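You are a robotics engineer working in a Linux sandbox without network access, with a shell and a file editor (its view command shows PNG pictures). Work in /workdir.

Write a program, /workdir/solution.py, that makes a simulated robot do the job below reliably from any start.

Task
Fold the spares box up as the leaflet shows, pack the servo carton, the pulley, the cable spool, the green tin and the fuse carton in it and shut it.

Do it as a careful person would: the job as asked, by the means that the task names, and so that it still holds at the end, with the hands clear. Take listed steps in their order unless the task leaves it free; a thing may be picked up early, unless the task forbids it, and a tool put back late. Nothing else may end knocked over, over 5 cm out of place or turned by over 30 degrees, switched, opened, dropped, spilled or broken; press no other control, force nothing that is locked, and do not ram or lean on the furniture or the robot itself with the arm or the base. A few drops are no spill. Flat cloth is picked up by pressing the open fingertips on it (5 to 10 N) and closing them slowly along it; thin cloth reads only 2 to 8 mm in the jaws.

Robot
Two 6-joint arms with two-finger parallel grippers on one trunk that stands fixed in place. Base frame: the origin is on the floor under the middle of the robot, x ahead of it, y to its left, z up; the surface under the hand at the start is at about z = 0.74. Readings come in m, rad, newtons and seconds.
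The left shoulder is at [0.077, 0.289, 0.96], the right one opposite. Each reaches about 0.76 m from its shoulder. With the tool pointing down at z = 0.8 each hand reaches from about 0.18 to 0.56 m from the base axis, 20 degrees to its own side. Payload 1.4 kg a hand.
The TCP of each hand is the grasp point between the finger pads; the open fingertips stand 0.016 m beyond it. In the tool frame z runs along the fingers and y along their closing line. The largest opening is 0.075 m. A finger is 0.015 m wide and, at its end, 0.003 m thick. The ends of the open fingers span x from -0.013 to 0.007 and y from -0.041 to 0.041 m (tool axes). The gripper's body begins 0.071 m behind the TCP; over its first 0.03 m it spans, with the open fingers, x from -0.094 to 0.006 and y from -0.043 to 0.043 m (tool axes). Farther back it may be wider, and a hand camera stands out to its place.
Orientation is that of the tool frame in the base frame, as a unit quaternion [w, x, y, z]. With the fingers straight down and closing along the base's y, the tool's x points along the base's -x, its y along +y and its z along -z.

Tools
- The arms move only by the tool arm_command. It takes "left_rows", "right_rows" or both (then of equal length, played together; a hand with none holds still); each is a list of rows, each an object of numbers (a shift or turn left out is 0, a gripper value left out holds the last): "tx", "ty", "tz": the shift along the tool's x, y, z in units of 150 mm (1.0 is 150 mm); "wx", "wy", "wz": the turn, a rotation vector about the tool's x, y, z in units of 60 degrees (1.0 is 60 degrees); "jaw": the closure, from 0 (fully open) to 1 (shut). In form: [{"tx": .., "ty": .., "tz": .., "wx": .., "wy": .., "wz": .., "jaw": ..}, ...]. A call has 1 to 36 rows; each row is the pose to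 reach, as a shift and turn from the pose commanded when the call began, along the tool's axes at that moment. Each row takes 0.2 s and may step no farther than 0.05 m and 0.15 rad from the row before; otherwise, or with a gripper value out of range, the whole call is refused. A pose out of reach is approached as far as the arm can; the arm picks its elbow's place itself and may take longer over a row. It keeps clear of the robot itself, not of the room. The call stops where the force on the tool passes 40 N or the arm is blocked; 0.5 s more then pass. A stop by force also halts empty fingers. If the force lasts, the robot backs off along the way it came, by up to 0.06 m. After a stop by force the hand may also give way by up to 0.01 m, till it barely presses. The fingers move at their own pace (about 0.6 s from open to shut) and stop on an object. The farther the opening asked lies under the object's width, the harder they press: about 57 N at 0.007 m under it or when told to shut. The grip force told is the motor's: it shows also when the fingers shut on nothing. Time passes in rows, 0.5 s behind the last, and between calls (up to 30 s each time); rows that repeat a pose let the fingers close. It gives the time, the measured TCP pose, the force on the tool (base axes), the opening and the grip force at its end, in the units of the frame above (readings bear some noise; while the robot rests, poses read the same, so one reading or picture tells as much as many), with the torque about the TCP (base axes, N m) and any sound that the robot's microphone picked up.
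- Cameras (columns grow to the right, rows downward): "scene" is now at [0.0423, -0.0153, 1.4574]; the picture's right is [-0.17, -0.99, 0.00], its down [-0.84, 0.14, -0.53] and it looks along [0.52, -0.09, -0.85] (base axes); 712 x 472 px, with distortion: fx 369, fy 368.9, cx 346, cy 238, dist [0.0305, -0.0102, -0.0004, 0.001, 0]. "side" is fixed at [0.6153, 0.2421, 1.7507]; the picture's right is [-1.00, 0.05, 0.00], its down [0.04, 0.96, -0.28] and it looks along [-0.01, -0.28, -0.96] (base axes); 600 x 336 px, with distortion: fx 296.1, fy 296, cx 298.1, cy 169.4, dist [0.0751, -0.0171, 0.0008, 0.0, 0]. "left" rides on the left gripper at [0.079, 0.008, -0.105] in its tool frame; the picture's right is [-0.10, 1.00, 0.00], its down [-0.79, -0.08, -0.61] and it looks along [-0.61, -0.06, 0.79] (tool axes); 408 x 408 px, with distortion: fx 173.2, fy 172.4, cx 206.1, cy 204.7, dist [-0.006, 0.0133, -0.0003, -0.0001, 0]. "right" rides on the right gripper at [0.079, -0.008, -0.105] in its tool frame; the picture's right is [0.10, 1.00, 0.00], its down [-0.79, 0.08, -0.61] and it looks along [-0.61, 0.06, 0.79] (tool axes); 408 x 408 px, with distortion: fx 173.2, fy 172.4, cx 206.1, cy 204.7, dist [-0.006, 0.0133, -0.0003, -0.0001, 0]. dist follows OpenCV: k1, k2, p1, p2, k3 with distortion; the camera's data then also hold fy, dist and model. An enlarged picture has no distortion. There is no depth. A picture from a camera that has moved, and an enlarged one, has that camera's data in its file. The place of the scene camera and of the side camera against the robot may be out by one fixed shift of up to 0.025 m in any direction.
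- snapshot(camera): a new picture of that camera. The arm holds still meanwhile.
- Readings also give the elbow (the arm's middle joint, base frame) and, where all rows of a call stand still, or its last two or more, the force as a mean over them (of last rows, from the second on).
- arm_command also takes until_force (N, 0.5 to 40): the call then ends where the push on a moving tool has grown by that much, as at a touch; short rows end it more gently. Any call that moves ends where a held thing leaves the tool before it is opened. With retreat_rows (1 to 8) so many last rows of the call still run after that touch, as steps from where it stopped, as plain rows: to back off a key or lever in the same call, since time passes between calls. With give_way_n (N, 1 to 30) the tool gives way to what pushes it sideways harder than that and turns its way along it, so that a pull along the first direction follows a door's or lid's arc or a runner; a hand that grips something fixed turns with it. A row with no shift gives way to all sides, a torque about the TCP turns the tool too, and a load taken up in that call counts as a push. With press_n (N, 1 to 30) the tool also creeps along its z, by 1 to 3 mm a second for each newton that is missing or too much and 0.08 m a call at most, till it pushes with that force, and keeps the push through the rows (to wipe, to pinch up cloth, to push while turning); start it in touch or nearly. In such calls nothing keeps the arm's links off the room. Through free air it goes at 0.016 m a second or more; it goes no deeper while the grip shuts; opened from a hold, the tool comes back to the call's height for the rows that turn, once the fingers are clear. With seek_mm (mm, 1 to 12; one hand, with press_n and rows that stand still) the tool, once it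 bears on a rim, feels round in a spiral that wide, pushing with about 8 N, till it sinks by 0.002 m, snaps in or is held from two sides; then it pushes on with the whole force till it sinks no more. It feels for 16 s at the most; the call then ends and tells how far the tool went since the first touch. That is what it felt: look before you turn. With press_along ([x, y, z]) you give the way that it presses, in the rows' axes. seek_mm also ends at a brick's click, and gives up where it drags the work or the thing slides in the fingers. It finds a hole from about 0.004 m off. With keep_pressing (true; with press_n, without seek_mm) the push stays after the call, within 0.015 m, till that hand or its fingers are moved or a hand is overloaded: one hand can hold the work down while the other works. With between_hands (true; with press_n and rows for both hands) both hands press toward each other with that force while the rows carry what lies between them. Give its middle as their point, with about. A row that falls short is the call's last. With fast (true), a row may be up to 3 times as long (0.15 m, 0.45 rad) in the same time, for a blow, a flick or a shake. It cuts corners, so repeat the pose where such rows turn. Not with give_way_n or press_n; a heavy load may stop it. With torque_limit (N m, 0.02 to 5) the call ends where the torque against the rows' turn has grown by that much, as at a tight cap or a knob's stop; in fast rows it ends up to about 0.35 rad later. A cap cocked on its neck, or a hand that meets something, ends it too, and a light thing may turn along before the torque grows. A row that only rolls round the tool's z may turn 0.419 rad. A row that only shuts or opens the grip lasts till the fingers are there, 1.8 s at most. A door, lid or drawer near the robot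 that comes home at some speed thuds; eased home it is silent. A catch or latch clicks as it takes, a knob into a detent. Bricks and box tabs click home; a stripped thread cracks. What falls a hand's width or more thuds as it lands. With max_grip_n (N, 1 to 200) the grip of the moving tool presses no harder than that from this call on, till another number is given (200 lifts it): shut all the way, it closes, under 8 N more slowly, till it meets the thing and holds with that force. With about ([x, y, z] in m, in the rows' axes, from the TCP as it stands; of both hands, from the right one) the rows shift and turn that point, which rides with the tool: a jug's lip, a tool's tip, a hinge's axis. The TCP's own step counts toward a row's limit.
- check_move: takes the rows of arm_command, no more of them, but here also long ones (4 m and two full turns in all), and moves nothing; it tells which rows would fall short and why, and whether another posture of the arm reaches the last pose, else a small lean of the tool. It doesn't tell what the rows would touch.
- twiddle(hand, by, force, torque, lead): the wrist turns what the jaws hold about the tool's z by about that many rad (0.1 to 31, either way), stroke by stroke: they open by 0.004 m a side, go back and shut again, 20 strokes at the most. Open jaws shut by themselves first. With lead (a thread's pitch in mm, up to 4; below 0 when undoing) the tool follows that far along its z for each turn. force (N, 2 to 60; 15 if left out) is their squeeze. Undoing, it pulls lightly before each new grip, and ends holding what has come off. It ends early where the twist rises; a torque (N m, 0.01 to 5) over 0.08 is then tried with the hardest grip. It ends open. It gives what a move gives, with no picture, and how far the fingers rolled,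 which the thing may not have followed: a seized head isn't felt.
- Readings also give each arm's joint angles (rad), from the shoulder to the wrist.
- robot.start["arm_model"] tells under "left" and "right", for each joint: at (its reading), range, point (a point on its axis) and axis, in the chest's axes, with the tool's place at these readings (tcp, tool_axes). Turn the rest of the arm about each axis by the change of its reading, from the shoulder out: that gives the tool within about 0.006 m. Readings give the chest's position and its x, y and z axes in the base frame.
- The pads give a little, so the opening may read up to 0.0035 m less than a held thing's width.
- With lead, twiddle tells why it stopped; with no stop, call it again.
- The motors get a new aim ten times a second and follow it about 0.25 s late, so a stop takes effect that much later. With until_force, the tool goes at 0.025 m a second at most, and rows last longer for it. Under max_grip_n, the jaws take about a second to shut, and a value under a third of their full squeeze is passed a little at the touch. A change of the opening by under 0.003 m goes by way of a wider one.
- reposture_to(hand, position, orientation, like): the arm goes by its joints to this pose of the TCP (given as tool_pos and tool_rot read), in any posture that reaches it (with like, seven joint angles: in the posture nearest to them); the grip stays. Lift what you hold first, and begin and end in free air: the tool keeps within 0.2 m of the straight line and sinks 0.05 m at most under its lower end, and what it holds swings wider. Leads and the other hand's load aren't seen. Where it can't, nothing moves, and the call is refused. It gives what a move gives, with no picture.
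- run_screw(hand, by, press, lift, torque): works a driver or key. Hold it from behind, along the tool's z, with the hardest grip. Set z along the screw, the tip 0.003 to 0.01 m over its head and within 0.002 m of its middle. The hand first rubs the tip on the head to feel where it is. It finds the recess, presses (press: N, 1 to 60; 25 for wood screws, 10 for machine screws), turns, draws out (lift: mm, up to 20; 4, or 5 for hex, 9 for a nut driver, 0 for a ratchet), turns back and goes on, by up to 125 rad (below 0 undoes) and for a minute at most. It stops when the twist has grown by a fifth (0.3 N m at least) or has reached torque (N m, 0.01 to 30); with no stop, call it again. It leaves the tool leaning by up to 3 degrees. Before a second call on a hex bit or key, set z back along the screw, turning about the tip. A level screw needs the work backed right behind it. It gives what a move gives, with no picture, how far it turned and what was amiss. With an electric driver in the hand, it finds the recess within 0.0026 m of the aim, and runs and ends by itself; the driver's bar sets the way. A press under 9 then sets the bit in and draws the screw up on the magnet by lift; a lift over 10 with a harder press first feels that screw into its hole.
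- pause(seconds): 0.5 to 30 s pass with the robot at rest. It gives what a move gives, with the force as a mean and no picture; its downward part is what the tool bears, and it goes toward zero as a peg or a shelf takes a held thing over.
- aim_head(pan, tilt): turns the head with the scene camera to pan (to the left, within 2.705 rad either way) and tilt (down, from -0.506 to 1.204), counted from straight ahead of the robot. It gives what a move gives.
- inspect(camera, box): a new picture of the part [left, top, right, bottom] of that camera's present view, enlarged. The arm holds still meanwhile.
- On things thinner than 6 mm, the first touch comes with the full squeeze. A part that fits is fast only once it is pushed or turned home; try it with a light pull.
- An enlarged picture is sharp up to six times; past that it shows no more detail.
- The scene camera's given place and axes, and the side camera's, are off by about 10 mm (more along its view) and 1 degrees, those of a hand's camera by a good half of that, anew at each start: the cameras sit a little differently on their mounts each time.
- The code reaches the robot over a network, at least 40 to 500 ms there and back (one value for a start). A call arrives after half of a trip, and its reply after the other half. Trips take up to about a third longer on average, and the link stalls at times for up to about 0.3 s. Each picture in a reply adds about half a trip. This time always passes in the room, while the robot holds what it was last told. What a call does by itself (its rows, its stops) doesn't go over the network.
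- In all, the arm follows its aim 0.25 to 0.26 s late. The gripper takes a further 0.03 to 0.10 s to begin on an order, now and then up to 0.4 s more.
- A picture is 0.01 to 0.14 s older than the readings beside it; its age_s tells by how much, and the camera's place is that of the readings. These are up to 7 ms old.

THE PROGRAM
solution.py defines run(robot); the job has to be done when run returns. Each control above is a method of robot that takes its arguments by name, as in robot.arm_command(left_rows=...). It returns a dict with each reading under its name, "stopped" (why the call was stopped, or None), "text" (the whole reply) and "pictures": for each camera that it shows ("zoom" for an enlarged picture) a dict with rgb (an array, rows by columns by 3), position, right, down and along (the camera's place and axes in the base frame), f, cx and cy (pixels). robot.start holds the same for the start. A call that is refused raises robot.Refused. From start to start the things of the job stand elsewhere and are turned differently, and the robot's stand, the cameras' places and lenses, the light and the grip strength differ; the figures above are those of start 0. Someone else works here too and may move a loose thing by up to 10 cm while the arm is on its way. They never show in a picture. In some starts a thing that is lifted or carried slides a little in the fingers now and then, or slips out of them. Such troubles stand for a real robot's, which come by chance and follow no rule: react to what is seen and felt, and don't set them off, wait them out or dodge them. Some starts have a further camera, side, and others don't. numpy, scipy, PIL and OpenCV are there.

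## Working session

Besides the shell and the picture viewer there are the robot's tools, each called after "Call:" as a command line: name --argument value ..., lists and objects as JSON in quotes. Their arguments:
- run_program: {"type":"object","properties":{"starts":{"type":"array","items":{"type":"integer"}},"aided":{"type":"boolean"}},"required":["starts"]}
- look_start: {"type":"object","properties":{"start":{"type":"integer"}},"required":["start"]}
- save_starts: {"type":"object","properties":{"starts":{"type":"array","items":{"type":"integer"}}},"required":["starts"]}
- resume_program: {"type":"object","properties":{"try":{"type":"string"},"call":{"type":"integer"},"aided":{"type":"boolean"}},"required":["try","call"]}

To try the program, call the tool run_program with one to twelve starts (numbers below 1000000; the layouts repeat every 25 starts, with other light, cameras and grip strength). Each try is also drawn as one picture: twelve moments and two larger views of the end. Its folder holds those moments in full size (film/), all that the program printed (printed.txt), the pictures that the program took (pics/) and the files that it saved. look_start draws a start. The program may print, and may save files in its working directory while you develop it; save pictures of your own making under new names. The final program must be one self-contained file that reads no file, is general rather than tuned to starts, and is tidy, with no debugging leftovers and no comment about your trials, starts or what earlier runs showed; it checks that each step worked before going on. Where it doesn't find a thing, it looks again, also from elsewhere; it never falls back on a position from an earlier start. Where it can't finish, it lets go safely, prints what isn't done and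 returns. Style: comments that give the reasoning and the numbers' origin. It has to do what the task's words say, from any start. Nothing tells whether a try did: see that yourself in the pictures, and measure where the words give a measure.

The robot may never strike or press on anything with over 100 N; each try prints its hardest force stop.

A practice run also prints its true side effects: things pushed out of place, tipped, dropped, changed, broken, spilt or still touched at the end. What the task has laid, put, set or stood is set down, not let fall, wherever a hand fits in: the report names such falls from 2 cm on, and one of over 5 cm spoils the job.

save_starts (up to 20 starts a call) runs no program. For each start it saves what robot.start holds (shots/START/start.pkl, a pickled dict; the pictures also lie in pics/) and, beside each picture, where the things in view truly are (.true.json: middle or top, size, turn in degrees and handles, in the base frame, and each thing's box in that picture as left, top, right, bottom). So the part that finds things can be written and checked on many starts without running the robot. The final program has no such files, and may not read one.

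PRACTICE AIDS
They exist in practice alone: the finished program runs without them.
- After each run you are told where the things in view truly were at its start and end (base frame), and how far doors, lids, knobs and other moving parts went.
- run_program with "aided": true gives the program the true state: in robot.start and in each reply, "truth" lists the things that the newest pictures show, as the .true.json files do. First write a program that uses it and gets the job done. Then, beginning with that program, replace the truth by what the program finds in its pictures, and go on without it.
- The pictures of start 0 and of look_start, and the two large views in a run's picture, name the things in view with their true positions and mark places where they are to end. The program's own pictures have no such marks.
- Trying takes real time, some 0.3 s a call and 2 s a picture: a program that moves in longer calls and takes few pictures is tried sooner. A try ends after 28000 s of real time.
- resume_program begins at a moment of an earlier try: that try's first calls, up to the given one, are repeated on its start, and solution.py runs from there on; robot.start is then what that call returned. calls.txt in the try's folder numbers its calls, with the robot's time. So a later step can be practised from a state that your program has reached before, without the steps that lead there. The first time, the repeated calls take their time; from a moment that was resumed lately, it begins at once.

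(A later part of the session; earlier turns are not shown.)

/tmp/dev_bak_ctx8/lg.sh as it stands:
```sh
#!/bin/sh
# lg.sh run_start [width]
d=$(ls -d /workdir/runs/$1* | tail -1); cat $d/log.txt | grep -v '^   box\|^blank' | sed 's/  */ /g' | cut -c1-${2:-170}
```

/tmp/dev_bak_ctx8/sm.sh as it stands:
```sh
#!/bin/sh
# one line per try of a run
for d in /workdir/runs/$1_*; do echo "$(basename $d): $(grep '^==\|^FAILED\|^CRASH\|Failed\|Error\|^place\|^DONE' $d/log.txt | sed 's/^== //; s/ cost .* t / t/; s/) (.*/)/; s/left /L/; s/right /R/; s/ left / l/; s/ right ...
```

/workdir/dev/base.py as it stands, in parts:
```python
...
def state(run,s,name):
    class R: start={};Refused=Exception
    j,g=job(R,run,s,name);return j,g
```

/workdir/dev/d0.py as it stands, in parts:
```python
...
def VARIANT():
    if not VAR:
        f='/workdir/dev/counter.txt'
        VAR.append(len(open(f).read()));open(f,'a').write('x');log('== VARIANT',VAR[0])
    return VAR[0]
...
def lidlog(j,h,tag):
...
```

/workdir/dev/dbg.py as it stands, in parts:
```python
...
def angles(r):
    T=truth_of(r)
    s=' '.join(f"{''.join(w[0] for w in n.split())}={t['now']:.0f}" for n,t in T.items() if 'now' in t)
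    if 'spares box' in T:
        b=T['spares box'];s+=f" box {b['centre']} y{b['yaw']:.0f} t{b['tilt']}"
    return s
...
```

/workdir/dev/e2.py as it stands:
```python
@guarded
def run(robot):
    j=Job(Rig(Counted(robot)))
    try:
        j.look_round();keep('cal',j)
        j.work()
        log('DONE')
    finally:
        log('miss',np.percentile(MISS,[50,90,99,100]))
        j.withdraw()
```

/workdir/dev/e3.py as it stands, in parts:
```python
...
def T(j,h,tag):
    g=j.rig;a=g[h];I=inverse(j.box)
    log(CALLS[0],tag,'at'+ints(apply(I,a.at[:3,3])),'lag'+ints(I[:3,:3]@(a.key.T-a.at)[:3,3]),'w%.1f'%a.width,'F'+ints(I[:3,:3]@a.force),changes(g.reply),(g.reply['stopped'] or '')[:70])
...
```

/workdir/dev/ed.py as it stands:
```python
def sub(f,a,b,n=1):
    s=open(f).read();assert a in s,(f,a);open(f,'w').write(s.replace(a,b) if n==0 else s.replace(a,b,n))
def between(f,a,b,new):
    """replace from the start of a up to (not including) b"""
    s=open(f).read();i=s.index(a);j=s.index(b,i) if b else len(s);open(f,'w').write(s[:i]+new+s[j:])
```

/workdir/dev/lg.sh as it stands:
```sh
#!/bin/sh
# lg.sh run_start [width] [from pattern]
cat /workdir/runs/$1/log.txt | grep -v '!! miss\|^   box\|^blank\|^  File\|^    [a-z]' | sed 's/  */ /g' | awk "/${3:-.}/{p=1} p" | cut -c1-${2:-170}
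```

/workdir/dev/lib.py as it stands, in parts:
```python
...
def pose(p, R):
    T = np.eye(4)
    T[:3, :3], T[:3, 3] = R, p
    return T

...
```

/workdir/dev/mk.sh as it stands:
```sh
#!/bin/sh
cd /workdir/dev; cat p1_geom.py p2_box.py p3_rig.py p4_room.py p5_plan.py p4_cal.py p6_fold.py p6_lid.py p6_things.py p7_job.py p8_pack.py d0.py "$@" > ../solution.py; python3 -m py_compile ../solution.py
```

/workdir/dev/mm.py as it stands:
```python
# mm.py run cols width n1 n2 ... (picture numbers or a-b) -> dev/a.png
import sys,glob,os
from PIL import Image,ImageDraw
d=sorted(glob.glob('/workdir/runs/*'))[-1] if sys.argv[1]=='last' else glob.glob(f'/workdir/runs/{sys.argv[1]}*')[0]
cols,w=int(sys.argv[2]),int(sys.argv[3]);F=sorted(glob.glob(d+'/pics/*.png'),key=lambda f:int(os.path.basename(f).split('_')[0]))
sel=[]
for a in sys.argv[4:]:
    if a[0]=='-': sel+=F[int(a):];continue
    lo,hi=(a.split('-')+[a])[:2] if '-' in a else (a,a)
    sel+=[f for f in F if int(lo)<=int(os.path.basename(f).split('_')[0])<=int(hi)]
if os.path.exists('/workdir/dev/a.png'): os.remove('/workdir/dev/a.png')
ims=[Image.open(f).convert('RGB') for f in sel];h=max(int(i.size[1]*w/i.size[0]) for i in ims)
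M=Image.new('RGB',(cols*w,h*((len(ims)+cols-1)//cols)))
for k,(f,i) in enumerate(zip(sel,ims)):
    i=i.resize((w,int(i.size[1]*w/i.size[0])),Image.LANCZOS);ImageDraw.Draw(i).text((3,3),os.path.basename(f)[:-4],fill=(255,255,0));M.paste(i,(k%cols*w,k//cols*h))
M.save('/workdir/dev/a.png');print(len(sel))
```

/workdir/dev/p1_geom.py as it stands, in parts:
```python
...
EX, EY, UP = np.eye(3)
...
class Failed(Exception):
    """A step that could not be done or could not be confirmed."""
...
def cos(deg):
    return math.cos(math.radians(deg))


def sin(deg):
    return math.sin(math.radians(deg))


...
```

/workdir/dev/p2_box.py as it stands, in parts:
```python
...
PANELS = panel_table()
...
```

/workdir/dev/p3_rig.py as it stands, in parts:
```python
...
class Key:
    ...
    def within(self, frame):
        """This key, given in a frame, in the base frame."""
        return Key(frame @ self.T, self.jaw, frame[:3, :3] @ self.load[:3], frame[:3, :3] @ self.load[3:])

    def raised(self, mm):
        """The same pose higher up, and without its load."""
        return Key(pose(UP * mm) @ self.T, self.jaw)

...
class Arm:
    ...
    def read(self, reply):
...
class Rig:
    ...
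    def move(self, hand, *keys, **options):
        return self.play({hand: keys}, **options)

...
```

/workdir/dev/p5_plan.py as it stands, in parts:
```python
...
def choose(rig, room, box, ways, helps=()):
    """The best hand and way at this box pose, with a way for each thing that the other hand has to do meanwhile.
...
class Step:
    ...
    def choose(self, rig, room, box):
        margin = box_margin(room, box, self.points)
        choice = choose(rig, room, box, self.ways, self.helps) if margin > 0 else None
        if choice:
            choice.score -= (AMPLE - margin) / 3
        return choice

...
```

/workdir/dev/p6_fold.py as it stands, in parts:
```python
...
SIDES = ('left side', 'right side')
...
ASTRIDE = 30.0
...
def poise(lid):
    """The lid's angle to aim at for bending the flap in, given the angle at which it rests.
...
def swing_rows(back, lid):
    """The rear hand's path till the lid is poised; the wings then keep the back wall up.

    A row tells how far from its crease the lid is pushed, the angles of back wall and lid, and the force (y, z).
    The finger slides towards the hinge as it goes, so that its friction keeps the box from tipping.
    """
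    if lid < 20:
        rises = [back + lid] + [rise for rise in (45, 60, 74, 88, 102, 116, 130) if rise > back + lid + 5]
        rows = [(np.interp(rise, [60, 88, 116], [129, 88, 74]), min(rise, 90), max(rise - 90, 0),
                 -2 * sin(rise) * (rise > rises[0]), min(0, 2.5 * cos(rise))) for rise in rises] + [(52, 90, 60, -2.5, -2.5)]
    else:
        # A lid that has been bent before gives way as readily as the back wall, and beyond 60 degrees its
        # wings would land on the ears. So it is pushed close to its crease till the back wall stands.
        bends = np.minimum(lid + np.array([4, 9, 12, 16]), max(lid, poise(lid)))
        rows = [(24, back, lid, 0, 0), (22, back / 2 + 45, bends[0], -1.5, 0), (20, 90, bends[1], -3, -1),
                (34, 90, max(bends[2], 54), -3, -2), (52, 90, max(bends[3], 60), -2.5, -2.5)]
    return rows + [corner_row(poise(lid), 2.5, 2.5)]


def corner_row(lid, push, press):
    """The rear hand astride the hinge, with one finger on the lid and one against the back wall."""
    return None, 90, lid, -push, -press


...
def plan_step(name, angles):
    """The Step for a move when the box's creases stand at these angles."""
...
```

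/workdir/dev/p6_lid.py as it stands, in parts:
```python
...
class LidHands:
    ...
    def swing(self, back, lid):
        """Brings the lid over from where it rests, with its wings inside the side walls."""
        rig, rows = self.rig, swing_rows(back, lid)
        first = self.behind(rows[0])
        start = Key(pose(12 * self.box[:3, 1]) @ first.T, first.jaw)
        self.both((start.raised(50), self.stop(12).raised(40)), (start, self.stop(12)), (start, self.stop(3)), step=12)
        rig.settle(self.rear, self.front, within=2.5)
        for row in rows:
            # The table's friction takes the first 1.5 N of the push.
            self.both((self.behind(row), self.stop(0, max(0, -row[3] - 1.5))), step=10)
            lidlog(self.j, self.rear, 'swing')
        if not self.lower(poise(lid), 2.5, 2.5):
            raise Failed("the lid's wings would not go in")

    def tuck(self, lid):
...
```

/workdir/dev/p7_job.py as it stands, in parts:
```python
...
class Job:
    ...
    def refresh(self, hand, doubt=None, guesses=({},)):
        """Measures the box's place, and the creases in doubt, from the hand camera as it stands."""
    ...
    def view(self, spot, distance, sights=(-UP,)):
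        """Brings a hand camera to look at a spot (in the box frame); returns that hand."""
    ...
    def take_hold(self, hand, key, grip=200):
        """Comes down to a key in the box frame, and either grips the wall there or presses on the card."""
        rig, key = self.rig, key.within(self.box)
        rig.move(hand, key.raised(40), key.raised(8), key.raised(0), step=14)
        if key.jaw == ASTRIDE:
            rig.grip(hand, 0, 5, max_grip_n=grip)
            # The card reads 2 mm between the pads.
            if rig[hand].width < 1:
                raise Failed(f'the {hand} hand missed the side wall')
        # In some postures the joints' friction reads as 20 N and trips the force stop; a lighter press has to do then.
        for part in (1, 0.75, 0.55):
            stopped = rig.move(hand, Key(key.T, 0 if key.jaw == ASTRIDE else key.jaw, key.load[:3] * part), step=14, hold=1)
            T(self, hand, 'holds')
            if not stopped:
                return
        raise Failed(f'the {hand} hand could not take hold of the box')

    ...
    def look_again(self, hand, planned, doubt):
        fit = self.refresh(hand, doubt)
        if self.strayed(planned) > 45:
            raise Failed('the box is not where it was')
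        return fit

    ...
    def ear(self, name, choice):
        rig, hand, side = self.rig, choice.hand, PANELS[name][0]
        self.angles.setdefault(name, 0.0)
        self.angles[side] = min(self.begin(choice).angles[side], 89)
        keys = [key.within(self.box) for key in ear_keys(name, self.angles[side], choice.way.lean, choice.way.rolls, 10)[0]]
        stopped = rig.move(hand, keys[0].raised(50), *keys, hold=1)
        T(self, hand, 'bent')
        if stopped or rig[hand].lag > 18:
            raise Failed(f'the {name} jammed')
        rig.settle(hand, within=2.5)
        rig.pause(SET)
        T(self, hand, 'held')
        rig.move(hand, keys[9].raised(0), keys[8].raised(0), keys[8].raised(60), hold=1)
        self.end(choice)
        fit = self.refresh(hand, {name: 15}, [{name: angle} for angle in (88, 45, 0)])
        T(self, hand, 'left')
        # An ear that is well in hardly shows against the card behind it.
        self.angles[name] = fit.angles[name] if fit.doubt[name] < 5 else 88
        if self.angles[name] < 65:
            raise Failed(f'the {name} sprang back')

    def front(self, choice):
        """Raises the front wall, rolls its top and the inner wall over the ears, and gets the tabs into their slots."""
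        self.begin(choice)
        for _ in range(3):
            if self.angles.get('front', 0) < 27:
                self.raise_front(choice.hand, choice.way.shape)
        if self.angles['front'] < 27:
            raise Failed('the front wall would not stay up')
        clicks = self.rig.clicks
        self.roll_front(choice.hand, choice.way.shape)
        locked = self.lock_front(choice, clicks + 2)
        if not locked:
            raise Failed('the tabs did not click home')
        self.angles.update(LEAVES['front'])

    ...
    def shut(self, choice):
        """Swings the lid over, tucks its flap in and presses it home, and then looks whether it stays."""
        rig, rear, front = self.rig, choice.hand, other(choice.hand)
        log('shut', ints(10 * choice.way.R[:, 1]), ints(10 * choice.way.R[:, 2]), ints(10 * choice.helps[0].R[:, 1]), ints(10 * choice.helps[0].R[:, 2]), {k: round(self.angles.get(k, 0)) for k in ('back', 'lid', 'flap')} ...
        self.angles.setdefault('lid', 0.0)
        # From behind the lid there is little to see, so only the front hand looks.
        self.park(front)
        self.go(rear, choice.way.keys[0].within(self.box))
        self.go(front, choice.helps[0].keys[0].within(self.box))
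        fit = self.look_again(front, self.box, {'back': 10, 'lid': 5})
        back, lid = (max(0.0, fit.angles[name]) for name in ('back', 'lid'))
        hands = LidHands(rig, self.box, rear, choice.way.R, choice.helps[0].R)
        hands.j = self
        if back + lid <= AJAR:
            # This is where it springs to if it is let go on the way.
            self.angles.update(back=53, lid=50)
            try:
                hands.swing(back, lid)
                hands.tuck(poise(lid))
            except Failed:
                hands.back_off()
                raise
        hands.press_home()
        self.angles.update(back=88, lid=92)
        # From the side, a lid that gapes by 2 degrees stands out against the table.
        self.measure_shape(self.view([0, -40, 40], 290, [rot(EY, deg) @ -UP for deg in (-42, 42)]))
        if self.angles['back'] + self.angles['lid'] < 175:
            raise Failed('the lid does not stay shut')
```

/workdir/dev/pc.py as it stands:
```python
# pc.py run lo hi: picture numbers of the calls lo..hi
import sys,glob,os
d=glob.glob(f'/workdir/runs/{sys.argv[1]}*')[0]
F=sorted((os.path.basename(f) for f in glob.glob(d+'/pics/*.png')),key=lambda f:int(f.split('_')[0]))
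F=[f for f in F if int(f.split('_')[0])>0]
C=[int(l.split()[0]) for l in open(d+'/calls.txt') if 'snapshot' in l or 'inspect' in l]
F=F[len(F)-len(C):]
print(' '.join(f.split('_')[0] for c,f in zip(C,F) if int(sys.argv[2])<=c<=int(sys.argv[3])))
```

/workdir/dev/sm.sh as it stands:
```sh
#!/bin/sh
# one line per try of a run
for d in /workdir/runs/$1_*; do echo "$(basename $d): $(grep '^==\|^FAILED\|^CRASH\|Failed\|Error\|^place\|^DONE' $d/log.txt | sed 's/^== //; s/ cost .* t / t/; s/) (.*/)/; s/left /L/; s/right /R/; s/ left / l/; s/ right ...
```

```bash
cd /workdir/dev; ./sm.sh 078 44 | grep start222; ./lg.sh 078_start222 135 '^== lid' | head -24; ./lg.sh 078_start222 120 | grep -B3 'missed the side' | head -16; ./lg.sh 078_start201 120 | grep -B3 -A8 'missed the side' | grep -v ' fit'
```

```text
078_start222: Lside R22 t71|Rside r21 t170|Lback ear l18 t267|FAILED the Lback ear sprang back |Rfront ear r18 t328|Lback ear l16 t371|FAILED the Lback ear sprang back |Lback ear l16 t428|Rback ear r14 t466|place (440 -260 0)|FAILED the Rhand missed the side wall ls=42 |place (400 -260 0)|FAILED the Rhand missed the side wall ls=60 |place (440 -260 0)|FAILED the Rhand missed the side wall box (3|place (440 -260 20)|FAILED the Rhand missed the side wall box (3|place (480 -260 20)|FAILED the Rhand missed the side wall box (3|place (440 -260 20)|FAILED the Rhand missed the side wall |place (360 -260 20)|Lfront ear R16 t746|top R23 t786|place (360 -140 -140)|front L13 t876|place (320 -180 -160)|back R24 t1014|Rwing r24 t1056|flap R23 t1144|place (400 -60 160)|Lwing R20 t1229|floor R25 t1317|place (320 -60 -180)|cable spool L19 t1367|servo carton L23 t1400|pulley L24 t1425|fuse carton L23 t1451|green tin L19 t1476|lid R21 t1532|FAILED a hand was stopped at the lid l=63 lf|FAILED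 no hand can get at the lid lf=65 l=35|FAILED no hand can get at the lid |FAILED no hand can get at the lid |FAILED no hand can get at the lid |FAILED no hand can get at the lid |FAILED no hand can get at the lid |FAILED no hand can get at the lid |CRASH Traceback (most recent call last):|    raise Failed(f'no hand can get at the {s|<run_path>.Failed: no hand can get at the li|
== lid right 21 cost 1.8 [(np.float64(2.2), 0)] t 1532
shut (0 -9 5) (-0 -5 -9) (-5 7 5) (0 5 -8) {'back': 40, 'lid': 0, 'flap': 63}
 fit left 238 0.85 b38(2) rw99(4) lw98(1) l7(2)
623 swing at(244 98) lag(-2 -1 2) F(-0 -0) box(-16 -5 0 0) l-1.7 hinge(110 25) f64.4 at(234 97) tip(230 132) r2 gap6.2 
625 swing at(202 130) lag(-1 3 0) F(1 1) box(-16 -5 0 0) l-1.7 hinge(109 26) f64.4 at(230 103) tip(226 138) r31 gap-29.3 
627 swing at(185 129) lag(3 -29 -0) F(11 7) box(-17 -8 1 0) l-1.1 hinge(104 29) f64.4 at(219 113) tip(213 148) r23 gap-35.3 
629 swing at(116 119) lag(1 1 -4) F(1 1) box(-19 -12 1 0) l2.8 hinge(92 37) f70.8 at(175 153) tip(155 182) r7 gap-70.7 
631 swing at(96 112) lag(0 -0 -6) F(3 6) box(-19 -12 1 0) b54.1 l3.8 hinge(91 38) f93.0 at(167 159) tip(136 176) r36 gap-77.0 
633 swing at(97 106) lag(2 -17 -12) F(10 15) box(-19 -13 1 0) b48.6 l10.9 hinge(94 35) f95.4 at(166 158) tip(135 174) r41 gap-78.5 
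635 swing at(97 87) lag(2 -33 -2) F(10 11) box(-20 -14 1 0) b14.9 l52.1 hinge(106 13) f92.8 at(162 145) tip(129 157) r39 gap-77.8 
637 swing at(98 73) lag(2 -32 -18) F(12 27) box(-20 -14 1 0) b-0.2 l67.4 hinge(107 1) f93.5 at(163 133) tip(130 144) r40 gap-79.0 
639 swing at(92 72) lag(3 -47 -19) F(16 32) box(-20 -14 1 0) b-0.2 l70.7 hinge(107 1) f93.6 at(155 136) tip(121 145) r40 gap-80.3 
641 lower 70 0 at(92 72) lag(3 -47 -19) F(17 31) box(-20 -14 1 0) b-0.2 l70.7 hinge(107 1) f93.6 at(155 136) tip(121 145) r40 gap-80.3 
643 lower 70 2.5 at(93 70) lag(2 -47 -17) F(15 34) box(-20 -14 1 0) b-0.2 l70.8 hinge(107 1) f93.6 at(155 136) tip(121 145) r40 gap-81.
FAILED a hand was stopped at the lid l=63 lf=97 bw=5 box (341 -51 741 179 0)
 fit right 657 0.96 b17(1) rw96(1) f62(1) lw99(1) l35(1)
 fit right 656 0.96 b16(1) rw96(1) f59(2) lw99(1) l36(1)
FAILED no hand can get at the lid lf=65 l=35 bw=15
 fit right 708 0.98 b15(1) rw97(1) f65(1) lw97(1) l36(2)
 fit right 706 0.98 rbe89(10) b15(1) rw97(1) f65(1) lw97(1) l36(1)
FAILED no hand can get at the lid 
 fit right 690 0.98 b15(1) rw97(1) f65(1) lw97(1) l36(1)
 fit right 693 0.98 b15(1) rw97(1) f66(1) lw97(1) l36(1)
FAILED no hand can get at the lid 
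saved right_back_ear after call 197
place (440 -260 0) (20 23 -inf) evals 83 cost 263
 fit right 728 0.87 ls66(0) rs78(1) lbe93(3) rbe94(1)
FAILED the right hand missed the side wall ls=42 box (399 -176 741 -53 0)
--
 fit right 1046 0.99 ls59(1) rs77(0) lbe92(1) rfe81(1) rbe93(1)
place (400 -260 0) (18 23 -inf) evals 91 cost 252
 fit right 726 0.87 ls59(1) rs78(2) lbe97(2) rbe94(1)
FAILED the right hand missed the side wall ls=60 box (396 -174 741 -53 0)
--
 fit right 1044 0.99 ls59(1) rs77(0) lbe93(1) rfe81(1) rbe93(1)
place (440 -260 0) (18 23 -inf) evals 66 cost 263
 fit right 727 0.86 ls59(1) rs78(2) lbe97(2) rbe94(1)
FAILED the right hand missed the side wall box (394 -174 742 -53 0)
--
 fit right 1050 0.99 ls59(1) rs77(0) lbe93(1) rfe81(1) rbe93(1)
saved right_back_ear after call 183
place (360 -260 140) (20 19 -inf) evals 24 cost 665
FAILED the right hand missed the side wall ls=42 box (445 -194 741 46 0)
place (360 -220 140) (17 6 15) evals 20 cost 718
201 holds at(111 -30 24) lag(1 -0 -2) w2.1 F(1 -0 1) rs=90 box (445 -198 741 46 0) 
202 slid 13/13 at(-41 155 28) lag(-10 9 -6) w2.1 F(1 -1 4) rs=87 box (376 -214 741 141 0) 
== right front ear left 15 cost 5.5 [(0.9, 0)] t 512
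```

```bash
cd /workdir/dev; for s in 200 204 222; do ./lg.sh 078_start$s 125 | grep -v '^ fit' | grep -B5 'sprang back' | grep -v ' held \|holds'; done; for s in 202 215 224; do ./lg.sh 078_start$s 150 | grep -v '^ fit' | grep -B3 'ear jammed'; done
```

```text
== left back ear right 16 cost 6.4 [(2.7, 0)] t 427
173 bent at(-95 39 25) lag(7 -3 0) w0.0 F(1 1 -0) lbe=155 
178 left at(-73 62 84) lag(-6 1 2) w0.0 F(0 -0 -1) lbe=88 
FAILED the left back ear sprang back 
== right front ear right 17 cost 5.6 [(2.8, 0)] t 470
171 bent at(79 -44 25) lag(-6 3 1) w0.0 F(1 -2 0) rfe=143 rs=88 
176 left at(69 -69 87) lag(2 0 -0) w0.0 F(0 1 0) rfe=80 rs=79 
FAILED the right front ear sprang back 
== left back ear left 18 cost 5.3 [(0.9, 0)] t 267
122 bent at(-97 36 21) lag(5 0 4) w0.0 F(0 0 -1) lbe=162 ls=77 
127 left at(-79 57 86) lag(-2 1 0) w0.0 F(-1 -0 0) lbe=93 
FAILED the left back ear sprang back 
--
== left back ear left 16 cost 6.4 [(0.9, 0)] t 371
158 bent at(-95 38 19) lag(7 -2 6) w0.0 F(1 1 -1) lbe=159 
163 left at(-75 59 88) lag(-4 2 -2) w0.0 F(-0 0 -1) lbe=93 ls=74 
FAILED the left back ear sprang back 
== left front ear left 17 cost 5.9 [(0.9, 0)] t 458
198 holds at(41 33 5) lag(-1 -3 -0) w0.2 F(0 1 18) 
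201 bent at(-106 -106 28) lag(26 59 -2) w0.0 F(-3 -9 6) lfe=18 ls=114 fw=-7 iw=3 box (361 -186 744 -142 2) 
FAILED the left front ear jammed 
== left front ear left 18 cost 7.0 [(0.0, 0)] t 378
154 holds at(40 30 2) lag(0 -0 1) w0.0 F(-1 0 17) 
157 bent at(-106 -85 24) lag(31 42 2) w0.0 F(-4 -8 3) lfe=17 ls=111 fw=-6 iw=3 box (423 -185 743 -144 1) 
FAILED the left front ear jammed 
== left front ear left 18 cost 7.0 [(0.0, 0)] t 356
158 holds at(40 31 3) lag(0 -1 -0) w0.1 F(-0 1 18) 
161 bent at(-105 -93 26) lag(30 50 -0) w0.0 F(-3 -12 7) lfe=25 fw=-3 ls=99 box (416 -141 742 -145 1) 
FAILED the left front ear jammed 
```

```bash
cd /workdir/dev; python3 mm.py 078_start222 3 400 $(python3 pc.py 078_start222 610 625) $(python3 pc.py 078_start222 126 128) $(python3 pc.py 078_start222 162 164); grep -h -A3 '^shut' ../runs/07[78]*/log.txt | grep -v '^shut\|^--\|^   box' | sed 's/  */ /g; s/ lag.*box/ box/; s/ f[0-9].*//' | paste - - | cut -c1-150 | head -26; sed -n '66,121p' p6_fold.py
```

```text
9
 fit left 623 0.98 lbe92(2) b32(1) lw95(4) l-2(4)	582 swing at(273 64) box(-4 -14 2 0) l-0.6 hinge(101 25)
 fit left 690 0.95 lbe90(2) b36(1) lw95(1) l0(1)	662 swing at(261 75) box(-7 -11 2 0) l-0.9 hinge(102 28)
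 fit left 290 1.0 b87(4) l86(4)	737 lower 91 0 at(45 41) box(-12 -22 2 0) b90.6 l82.5 hinge(53 46)
 fit left 709 0.98 b87(0)	761 lower 91 0 at(47 43) box(-10 -19 2 0) b90.6 l82.5 hinge(57 46)
 fit left 312 1.0 b89(2) l83(3)	795 lower 91 0 at(44 40) box(-10 -29 1 0) b90.5 l82.5 hinge(47 46)
 fit left 614 0.96 b87(0)	828 lower 91 0 at(46 43) box(-9 -22 2 0) b90.6 l82.5 hinge(55 46)
 fit left 400 0.97 lbe92(3) b30(1) rw96(1) lw91(3) l-2(3)	598 swing at(275 61) box(-6 -10 0 0) l-0.6 hinge(105 25)
 fit left 364 0.97 lbe92(3) b31(2) lw96(1) l-2(2)	536 swing at(278 64) box(-10 -10 2 0) l-2.4 hinge(105 25)
 fit left 381 0.95 lbe92(3) b28(1) rw95(1) lw93(3) l0(4)	766 swing at(276 53) box(-7 -10 0 0) l-0.6 hinge(105 25)
 fit left 646 0.95 lbe90(2) b37(1) lw98(3) l1(3)	596 swing at(261 82) box(-1 -4 0 0) l-0.5 hinge(108 28)
 fit left 576 0.96 lbe91(2) b34(1) lw93(4) l-0(4)	628 swing at(272 71) box(0 -12 2 0) l-0.7 hinge(103 25)
 fit left 651 0.98 lbe93(3) b33(1) lw96(3) l0(4)	657 swing at(272 68) box(-4 5 -1 0) l-0.7 hinge(119 26)
 fit left 598 0.95 lbe93(2) b35(1) lw97(3) l-2(4)	615 swing at(272 75) box(7 3 -0 0) l-0.5 hinge(118 25)
 fit left 337 0.92 b28(1) rw98(1) lw98(2) l6(2)	628 swing at(266 61) box(-1 -2 -0 0) l-0.6 hinge(113 25)
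 fit left 380 0.95 lbe94(4) b33(2) lw96(3)	605 swing at(274 67) box(-2 -1 -0 0) l-0.7 hinge(114 26)
 fit left 340 0.98 lbe90(3) b32(1) lw95(1) l-1(2)	598 swing at(271 59) box(12 10 -3 0) l-1.0 hinge(124 25)
 fit left 602 0.94 lbe88(2) b33(1) lw94(4) l1(4)	591 swing at(269 65) box(6 -2 1 0) l-0.6 hinge(113 26)
 fit left 753 1.0 lbe87(2) b28(1) lw96(2) l4(3)	532 swing at(271 63) box(-6 3 -0 0) l-0.3 hinge(118 25)
 fit left 568 0.95 lbe92(2) b33(1) lw93(4)	569 swing at(269 64) box(3 4 -0 0) l-0.9 hinge(119 26)
 fit left 238 0.85 b38(2) rw99(4) lw98(1) l7(2)	623 swing at(244 98) box(-16 -5 0 0) l-1.7 hinge(110 25)
 fit left 595 0.95 lbe93(2) b36(1) lw95(4) l-0(4)	700 swing at(263 75) box(-4 -1 -1 0) l-0.6 hinge(113 28)
        keys += [s.key(0, 75, above=70), s.key(-3, 75), s.key(30, 60), s.key(tilt, 20)]
        yield Way(keys + ([s.moved(min(1.45 * length, 52), np.eye(4)).over(120)] if length else []), 0.4 * abs(pitch) + k, straddle=s)


def wall_grips(names, pitches, ys=(0, -30, 30), z=22.0):
    """Tool poses astride a side wall at which the hand's slanted edge clears the floor and the walls at its two ends."""
    for name, flip, pitch, y in itertools.product(names, (1, -1), pitches, ys):
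        G = pose([PANELS[name][1][0], y, z], rot(EX, pitch) @ axes(-UP, [0, flip, 0]))
        edge = apply(G, [[-5 - 0.85 * d if d < 84 else -98, 0, -d] for d in range(0, 120, 3)])
        if (edge[:, 2] > np.where(np.abs(edge[:, 1]) > 62, 54, 8)).all():
            yield G, pitch, y


def holds(spots, sides, ys, z=22.0):
    """Ways to hold the box down: shut fingers on one of these spots, or a grip on one of these sides.

    An arm that leans far out is too soft for the full press.
    """
    for (k, spot), (deg, direction) in itertools.product(enumerate(spots), leans(18, 32, 44)):
        for roll, press in itertools.product((0, 50, -50) if deg else range(0, 360, 45), {0: [17], 18: [17], 32: [17, 11], 44: [11]}[deg]):
            R = leant(direction, deg) @ axes(-UP, rot(UP, roll) @ direction)
            key = Key(pose([*spot, CARD + 5 * sin(deg)], R), 0, -press * UP)
            yield Way([key.raised(80), key], 0.05 * deg + 0.3 * k + (17 - press) / 2)
    for (G, pitch, _), press in itertools.product(wall_grips(sides, (0, -15, 15, -30, 30, -42, 42), ys, z), (14, 8)):
        key = Key(G, ASTRIDE, -press * UP)
        yield Way([key.raised(70), key], 1 + 0.04 * abs(pitch) + (14 - press) / 3)


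EAR_BEND = {-1: 142.0, 1: 163.0}


def ear_keys(name, rest, lean, rolls, steps):
    """Shut fingers push an ear round its crease; the side wall rests at 'rest' degrees.

    A push near the crease would tip the side inwards till the ear jams on the card below, so it
    lands 17 mm from the ear's end. Also returns how far the fingers overhang the ear on the whole.
    """
    side, _, (_, away), outline = PANELS[name]
    across = PANELS[side][2][0]
    spot = [across * (HALF_W + 23), away * (max(abs(p[1]) for p in outline) - 17), CARD / 2]
    keys, overhang = [], []
    for part in np.linspace(0, 1, steps + 1):
        angle, roll = -20 + part * (EAR_BEND[away] + 20), rolls[0] + part * (rolls[1] - rolls[0])
        R = lean @ axes(-UP, [across * sin(roll), -away * cos(roll), 0])
        # The push stands the side upright as it goes.
        E = panel_poses({side: np.interp(angle, [0, 60], [rest, max(rest, 87)]), name: angle})[name]
        push, nose = unit(E[:3, 2] * [1, 1, 0]), NOSE @ R.T
        low = nose[nose[:, 2] <= 16]
        lead = (low @ push).max()
        touch = np.average(low, axis=0, weights=np.exp(low @ push - lead)) * [1, 1, 0]
        touch += push * (lead - touch @ push)
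        overhang.append((lead - (nose[:8] @ push).max()) / 16)
        keys.append(Key(pose(apply(E, spot) - touch - push * CARD / 2, R), 0, push * max(angle, 0) / EAR_BEND[away]))
    return keys, max(overhang[0] / 2.5, overhang[1] / 1.6, *overhang[2:])
```

View /workdir/dev/a.png

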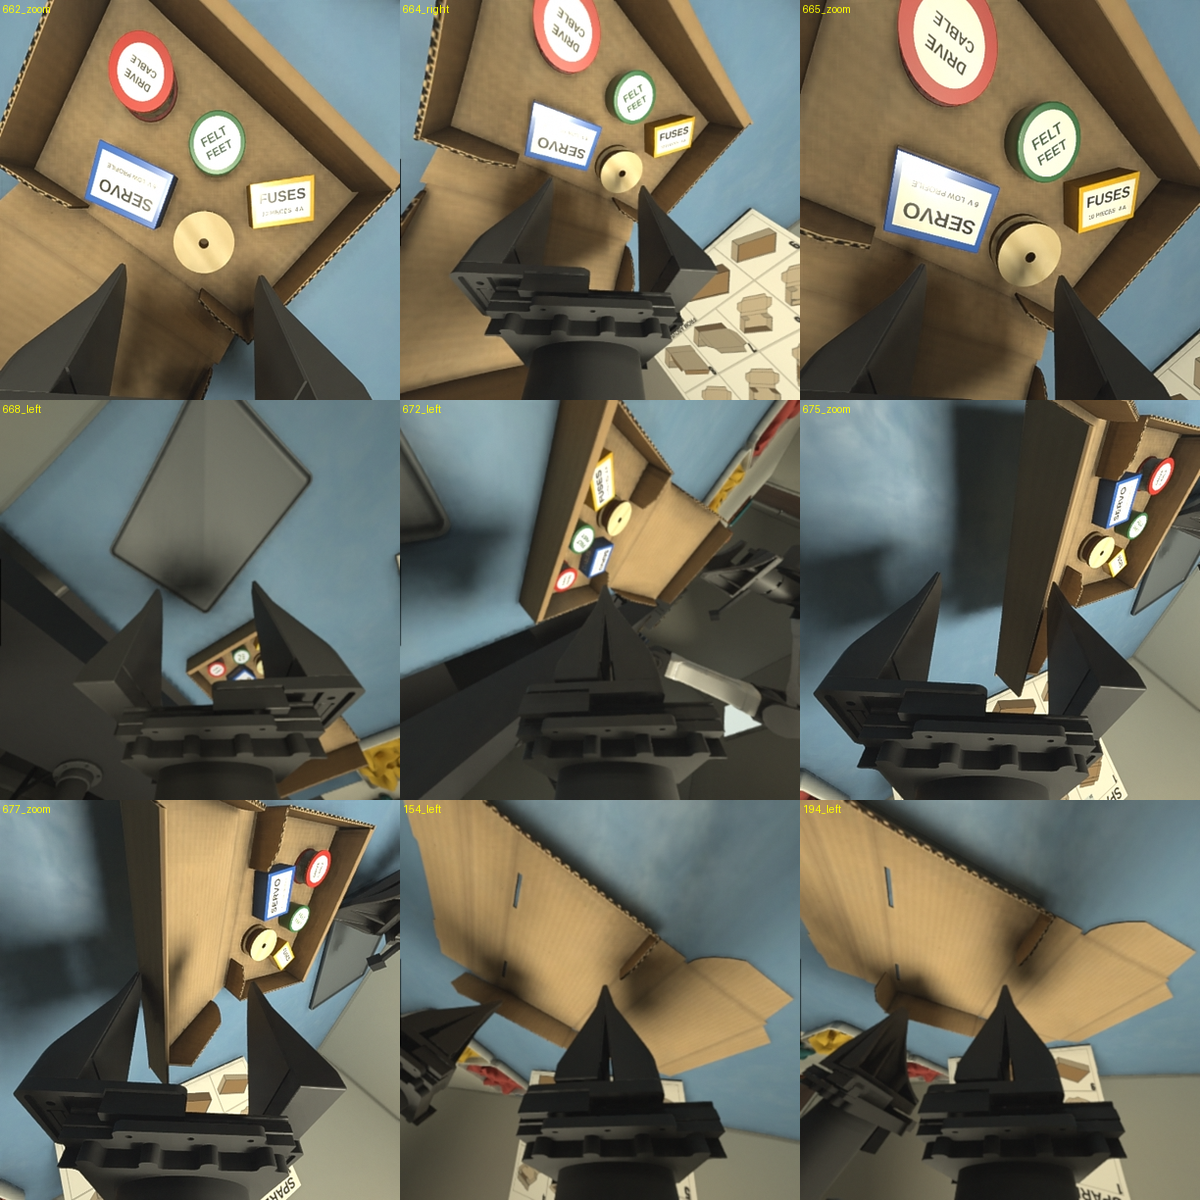

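```bash
cd /workdir/dev; grep -h ' swing at' ../runs/07[0-8]*/log.txt | sed 's/.*lag(\([^)]*\)).*/\1/' | awk '{print int(sqrt($1*$1+$2*$2+$3*$3)/3)*3}' | sort -n | uniq -c | tr '\n' ';'; grep -n 'def lag' -A4 p3_rig.py; grep -n '^ASTRIDE' p*.py; cat > /tmp/e.py <<'E'
from ed import *
f='p6_fold.py'
sub(f,"""        rises = [back + lid] + [rise for rise in (45, 60, 74, 88, 102, 116, 130) if rise > back + lid + 5]
""","""        # A finger that starts too low does no harm, whereas one that starts too high comes down inside the flap.
        rises = [min(back + lid, 32), 45, 60, 74, 88, 102, 116, 130]
""")
sub(f,"""        rows = [(24, back, lid, 0, 0), (22,""","""        # The hand's lower finger needs the pushing one to be 50 mm over the table.
        rows = [(max(24, (50 - 45 * sin(back)) / sin(min(back + lid, 90))), back, lid, 0, 0), (22,""")
f='p6_lid.py'
sub(f,"""            lidlog(self.j, self.rear, 'swing')
""","""            lidlog(self.j, self.rear, 'swing')
            if rig[self.rear].lag > 24:
                raise Failed('the hand is caught on the lid')
""")
f='p7_job.py'
sub(f,"""        self.angles.setdefault('lid', 0.0)
        # From behind""","""        doubt = {'back': 10, 'lid': 5 if 'lid' in self.angles else 1}
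        self.angles.setdefault('lid', 0.0)
        # From behind""")
sub(f,"self.look_again(front, self.box, {'back': 10, 'lid': 5})","self.look_again(front, self.box, doubt)")
between(f,"""        fit = self.refresh(hand, {name: 15}, [{name: angle} for angle in (88, 45, 0)])""","""    def front(self""","""        # An ear that is well in hardly shows against the card behind it. Seen along the side wall, it
        # may even pass for one that has sprung back; then a look from over the floor's middle decides.
        for again in (False, True):
            fit = self.refresh(self.view([0, 0, 0], 300) if again else hand, {name: 15}, [{name: angle} for angle in (88, 45, 0)])
            T(self, hand, 'left')
            self.angles[name] = fit.angles[name] if fit.doubt[name] < 5 else 88
            if self.angles[name] >= 65:
                return
        raise Failed(f'the {name} sprang back')

""")
sub(f,"""        rig, key = self.rig, key.within(self.box)
        rig.move(hand, key.raised(40), key.raised(8), key.raised(0), step=14)
""","""        # A side that isn't locked yet leans outwards, so the fingers come down further out.
        side = max(SIDES, key=lambda name: PANELS[name][1][0] * key.T[0, 3])
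        lean = max(0, 45 * cos(self.angles[side]) - 8) if key.jaw == ASTRIDE else 0
        rig, over, key = self.rig, key.within(self.box @ pose(np.sign(key.T[0, 3]) * lean * EX)), key.within(self.box)
        rig.move(hand, over.raised(40), over.raised(8), key.raised(0), step=14)
""")
E
PYTHONPATH=. python3 /tmp/e.py; ./mk.sh e3.py e2.py; cat > /tmp/t.py <<'E'
exec(open('/workdir/dev/base.py').read())
j,g=state(78,222,'tray')
for b,l in ((40,0),(26,0),(22,0),(18,0),(15,35),(5,50),(30,21),(25,15),(10,19),(53,50),(70,70),(80,75)):
    st=plan_step('lid',{**j.angles,'back':b,'lid':l});c=st.choose(g,j.room,j.box);print(b,l,len(st.ways.ways),c and round(c.score),round(swing_rows(b,l)[0][0]))
E
python3 /tmp/t.py
```

```text
     95 0;    250 3;     77 6;     36 9;     16 12;      3 15;     10 18;      3 21;      2 27;      1 30;      1 33;      2 36;      2 39;      2 42;      2 48;      3 54;      2 60;80:    def lag(self):
81-        return float(np.linalg.norm((self.key.T - self.at)[:3, 3]))
82-
83-    @classmethod
84-    def spring(cls, hand, q, force, torque):
p6_fold.py:9:ASTRIDE = 30.0
40 0 56 21 129
26 0 56 21 129
22 0 56 21 129
18 0 54 21 129
15 35 0 None 50
5 50 0 None 56
30 21 0 None 35
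25 15 56 21 129
10 19 56 21 129
53 50 56 21 24
70 70 56 21 24
80 75 56 21 24
```

```bash
cd /workdir/dev; grep -H ' swing at' ../runs/07[0-8]*/log.txt | sed 's/.*runs.\(.*\).log.txt.*lag(\([^)]*\)).*/\2 \1/' | awk 'sqrt($1*$1+$2*$2+$3*$3)>17{print $4, int(sqrt($1*$1+$2*$2+$3*$3))}' | tr '\n' ';'; cat > /tmp/e.py <<'E'
from ed import *
f='p6_fold.py'
between(f,"""    if lid < 20:
        # A finger""","""    return rows + [corner_row(poise(lid), 2.5, 2.5)]""","""    def row(rise, bend, force):
        return np.interp(rise, [60, 88, 116], [129, 88, 74]), rise - bend, bend, -force * sin(rise), min(0, 1.25 * force * cos(rise))

    # A finger that starts too low does no harm, whereas one that starts too high comes down inside the flap.
    if lid < 20:
        rows = [row(min(back + lid, 32), 0, 0), *[row(rise, max(rise - 90, 0), 2) for rise in (45, 60, 74, 88, 102, 116, 130)],
                (52, 90, 60, -2.5, -2.5)]
    else:
        # A lid that has been bent before gives way nearly as readily as the back wall, and beyond 60 degrees its wings
        # would land on the ears. So once it no longer overhangs, it is pushed close to its crease till the back wall stands.
        rises = np.linspace(back + lid - 6, 100, 5) if back + lid < 92 else []
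        rows = [row(rise, lid + 0.4 * (rise - back - lid), 2 * (rise > back + lid)) for rise in rises]
        back, bends = max(back, 92 - lid), np.minimum(lid + np.array([4, 9, 12, 16]), max(lid, poise(lid)))
        rows += [(24, back, lid, 0, 0), (22, back / 2 + 45, bends[0], -1.5, 0), (20, 90, bends[1], -3, -1),
                 (34, 90, max(bends[2], 54), -3, -2), (52, 90, max(bends[3], 60), -2.5, -2.5)]
""")
sub('p6_lid.py',"""            if rig[self.rear].lag > 24:""","""            if TEST_abort(self, row): raise Failed('TEST')
            if rig[self.rear].lag > 24:""")
E
PYTHONPATH=. python3 /tmp/e.py; grep -n 'def VARIANT' -A22 d0.py; cat >> d0.py <<'E'
def TEST_abort(hands,row):
    v=VARIANT()%4
    return v>0 and not hands.j.failures.get('lid') and row[2]>=(0,26,40,60)[v]
E
./mk.sh e3.py e2.py; sed -i 's/(80,75))/(80,75),(50,25),(53,35),(53,40),(50,45),(20,75))/' /tmp/t.py; python3 /tmp/t.py
```

```text
070_start13 20;071_start26 19;071_start26 37;071_start26 54;071_start26 20;071_start26 41;071_start26 62;071_start26 18;071_start26 19;071_start26 20;071_start26 44;071_start26 54;071_start34 22;071_start34 29;071_start34 44;071_start34 20;071_start34 23;071_start34 30;071_start34 21;071_start34 40;071_start34 56;071_start34 19;071_start34 20;071_start34 48;071_start34 62;072_start63 17;078_start222 29;078_start222 20;078_start222 33;078_start222 36;078_start222 50;68:def VARIANT():
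69-    if not VAR:
70-        f='/workdir/dev/counter.txt'
71-        VAR.append(len(open(f).read()));open(f,'a').write('x');log('== VARIANT',VAR[0])
72-    return VAR[0]
73-def watch(j,h):
74-    look(j.rig,'scene',apply(j.box,[0,20,60]),260)
75-    t=truth_of(j.rig.reply)
76-    if 'lid' not in t or 'back wall' not in t: peek(j.rig,h)
77-
78-def lidlog(j,h,tag):
79-    g=j.rig;a=g[h];I=inverse(j.box)
80-    r=g.robot.inspect(camera=h,box=[40,40,368,368]);t=truth_of(r)
81-    if 'lid' not in t or 'flap' not in t and 'lid flap' not in t or tag in('low','off','home','left','later'):
82-        look(g,'scene',apply(j.box,[0,20,60]),260);t={**truth_of(g.reply),**t}
83-    o=''
84-    if 'spares box' in t:
85-        b=t['spares box'];Bt=on_table(b['centre'][0]*1000,b['centre'][1]*1000,b['yaw']);o+=' box'+ints([*apply(I,Bt[:3,3])[:2],wrap(b['yaw']-yaw_of(j.box)),b['tilt']])
86-    P=lambda n,k: apply(I,np.array(t[n][k])*1000)
87-    if 'back wall' in t: o+=' b%.1f'%t['back wall']['now']
88-    if 'lid' in t: o+=' l%.1f hinge'%t['lid']['now']+ints(P('lid','pivot')[1:])
89-    n=[k for k in t if k.endswith('flap')]
90-    if n:
40 0 56 21 129
26 0 56 21 129
22 0 56 21 129
18 0 54 21 129
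15 35 56 21 129
5 50 56 21 129
30 21 56 21 129
25 15 56 21 129
10 19 56 21 129
53 50 56 21 24
70 70 56 21 24
80 75 56 21 24
50 25 56 21 116
53 35 56 21 97
53 40 56 21 24
50 45 56 21 24
20 75 52 21 24
```

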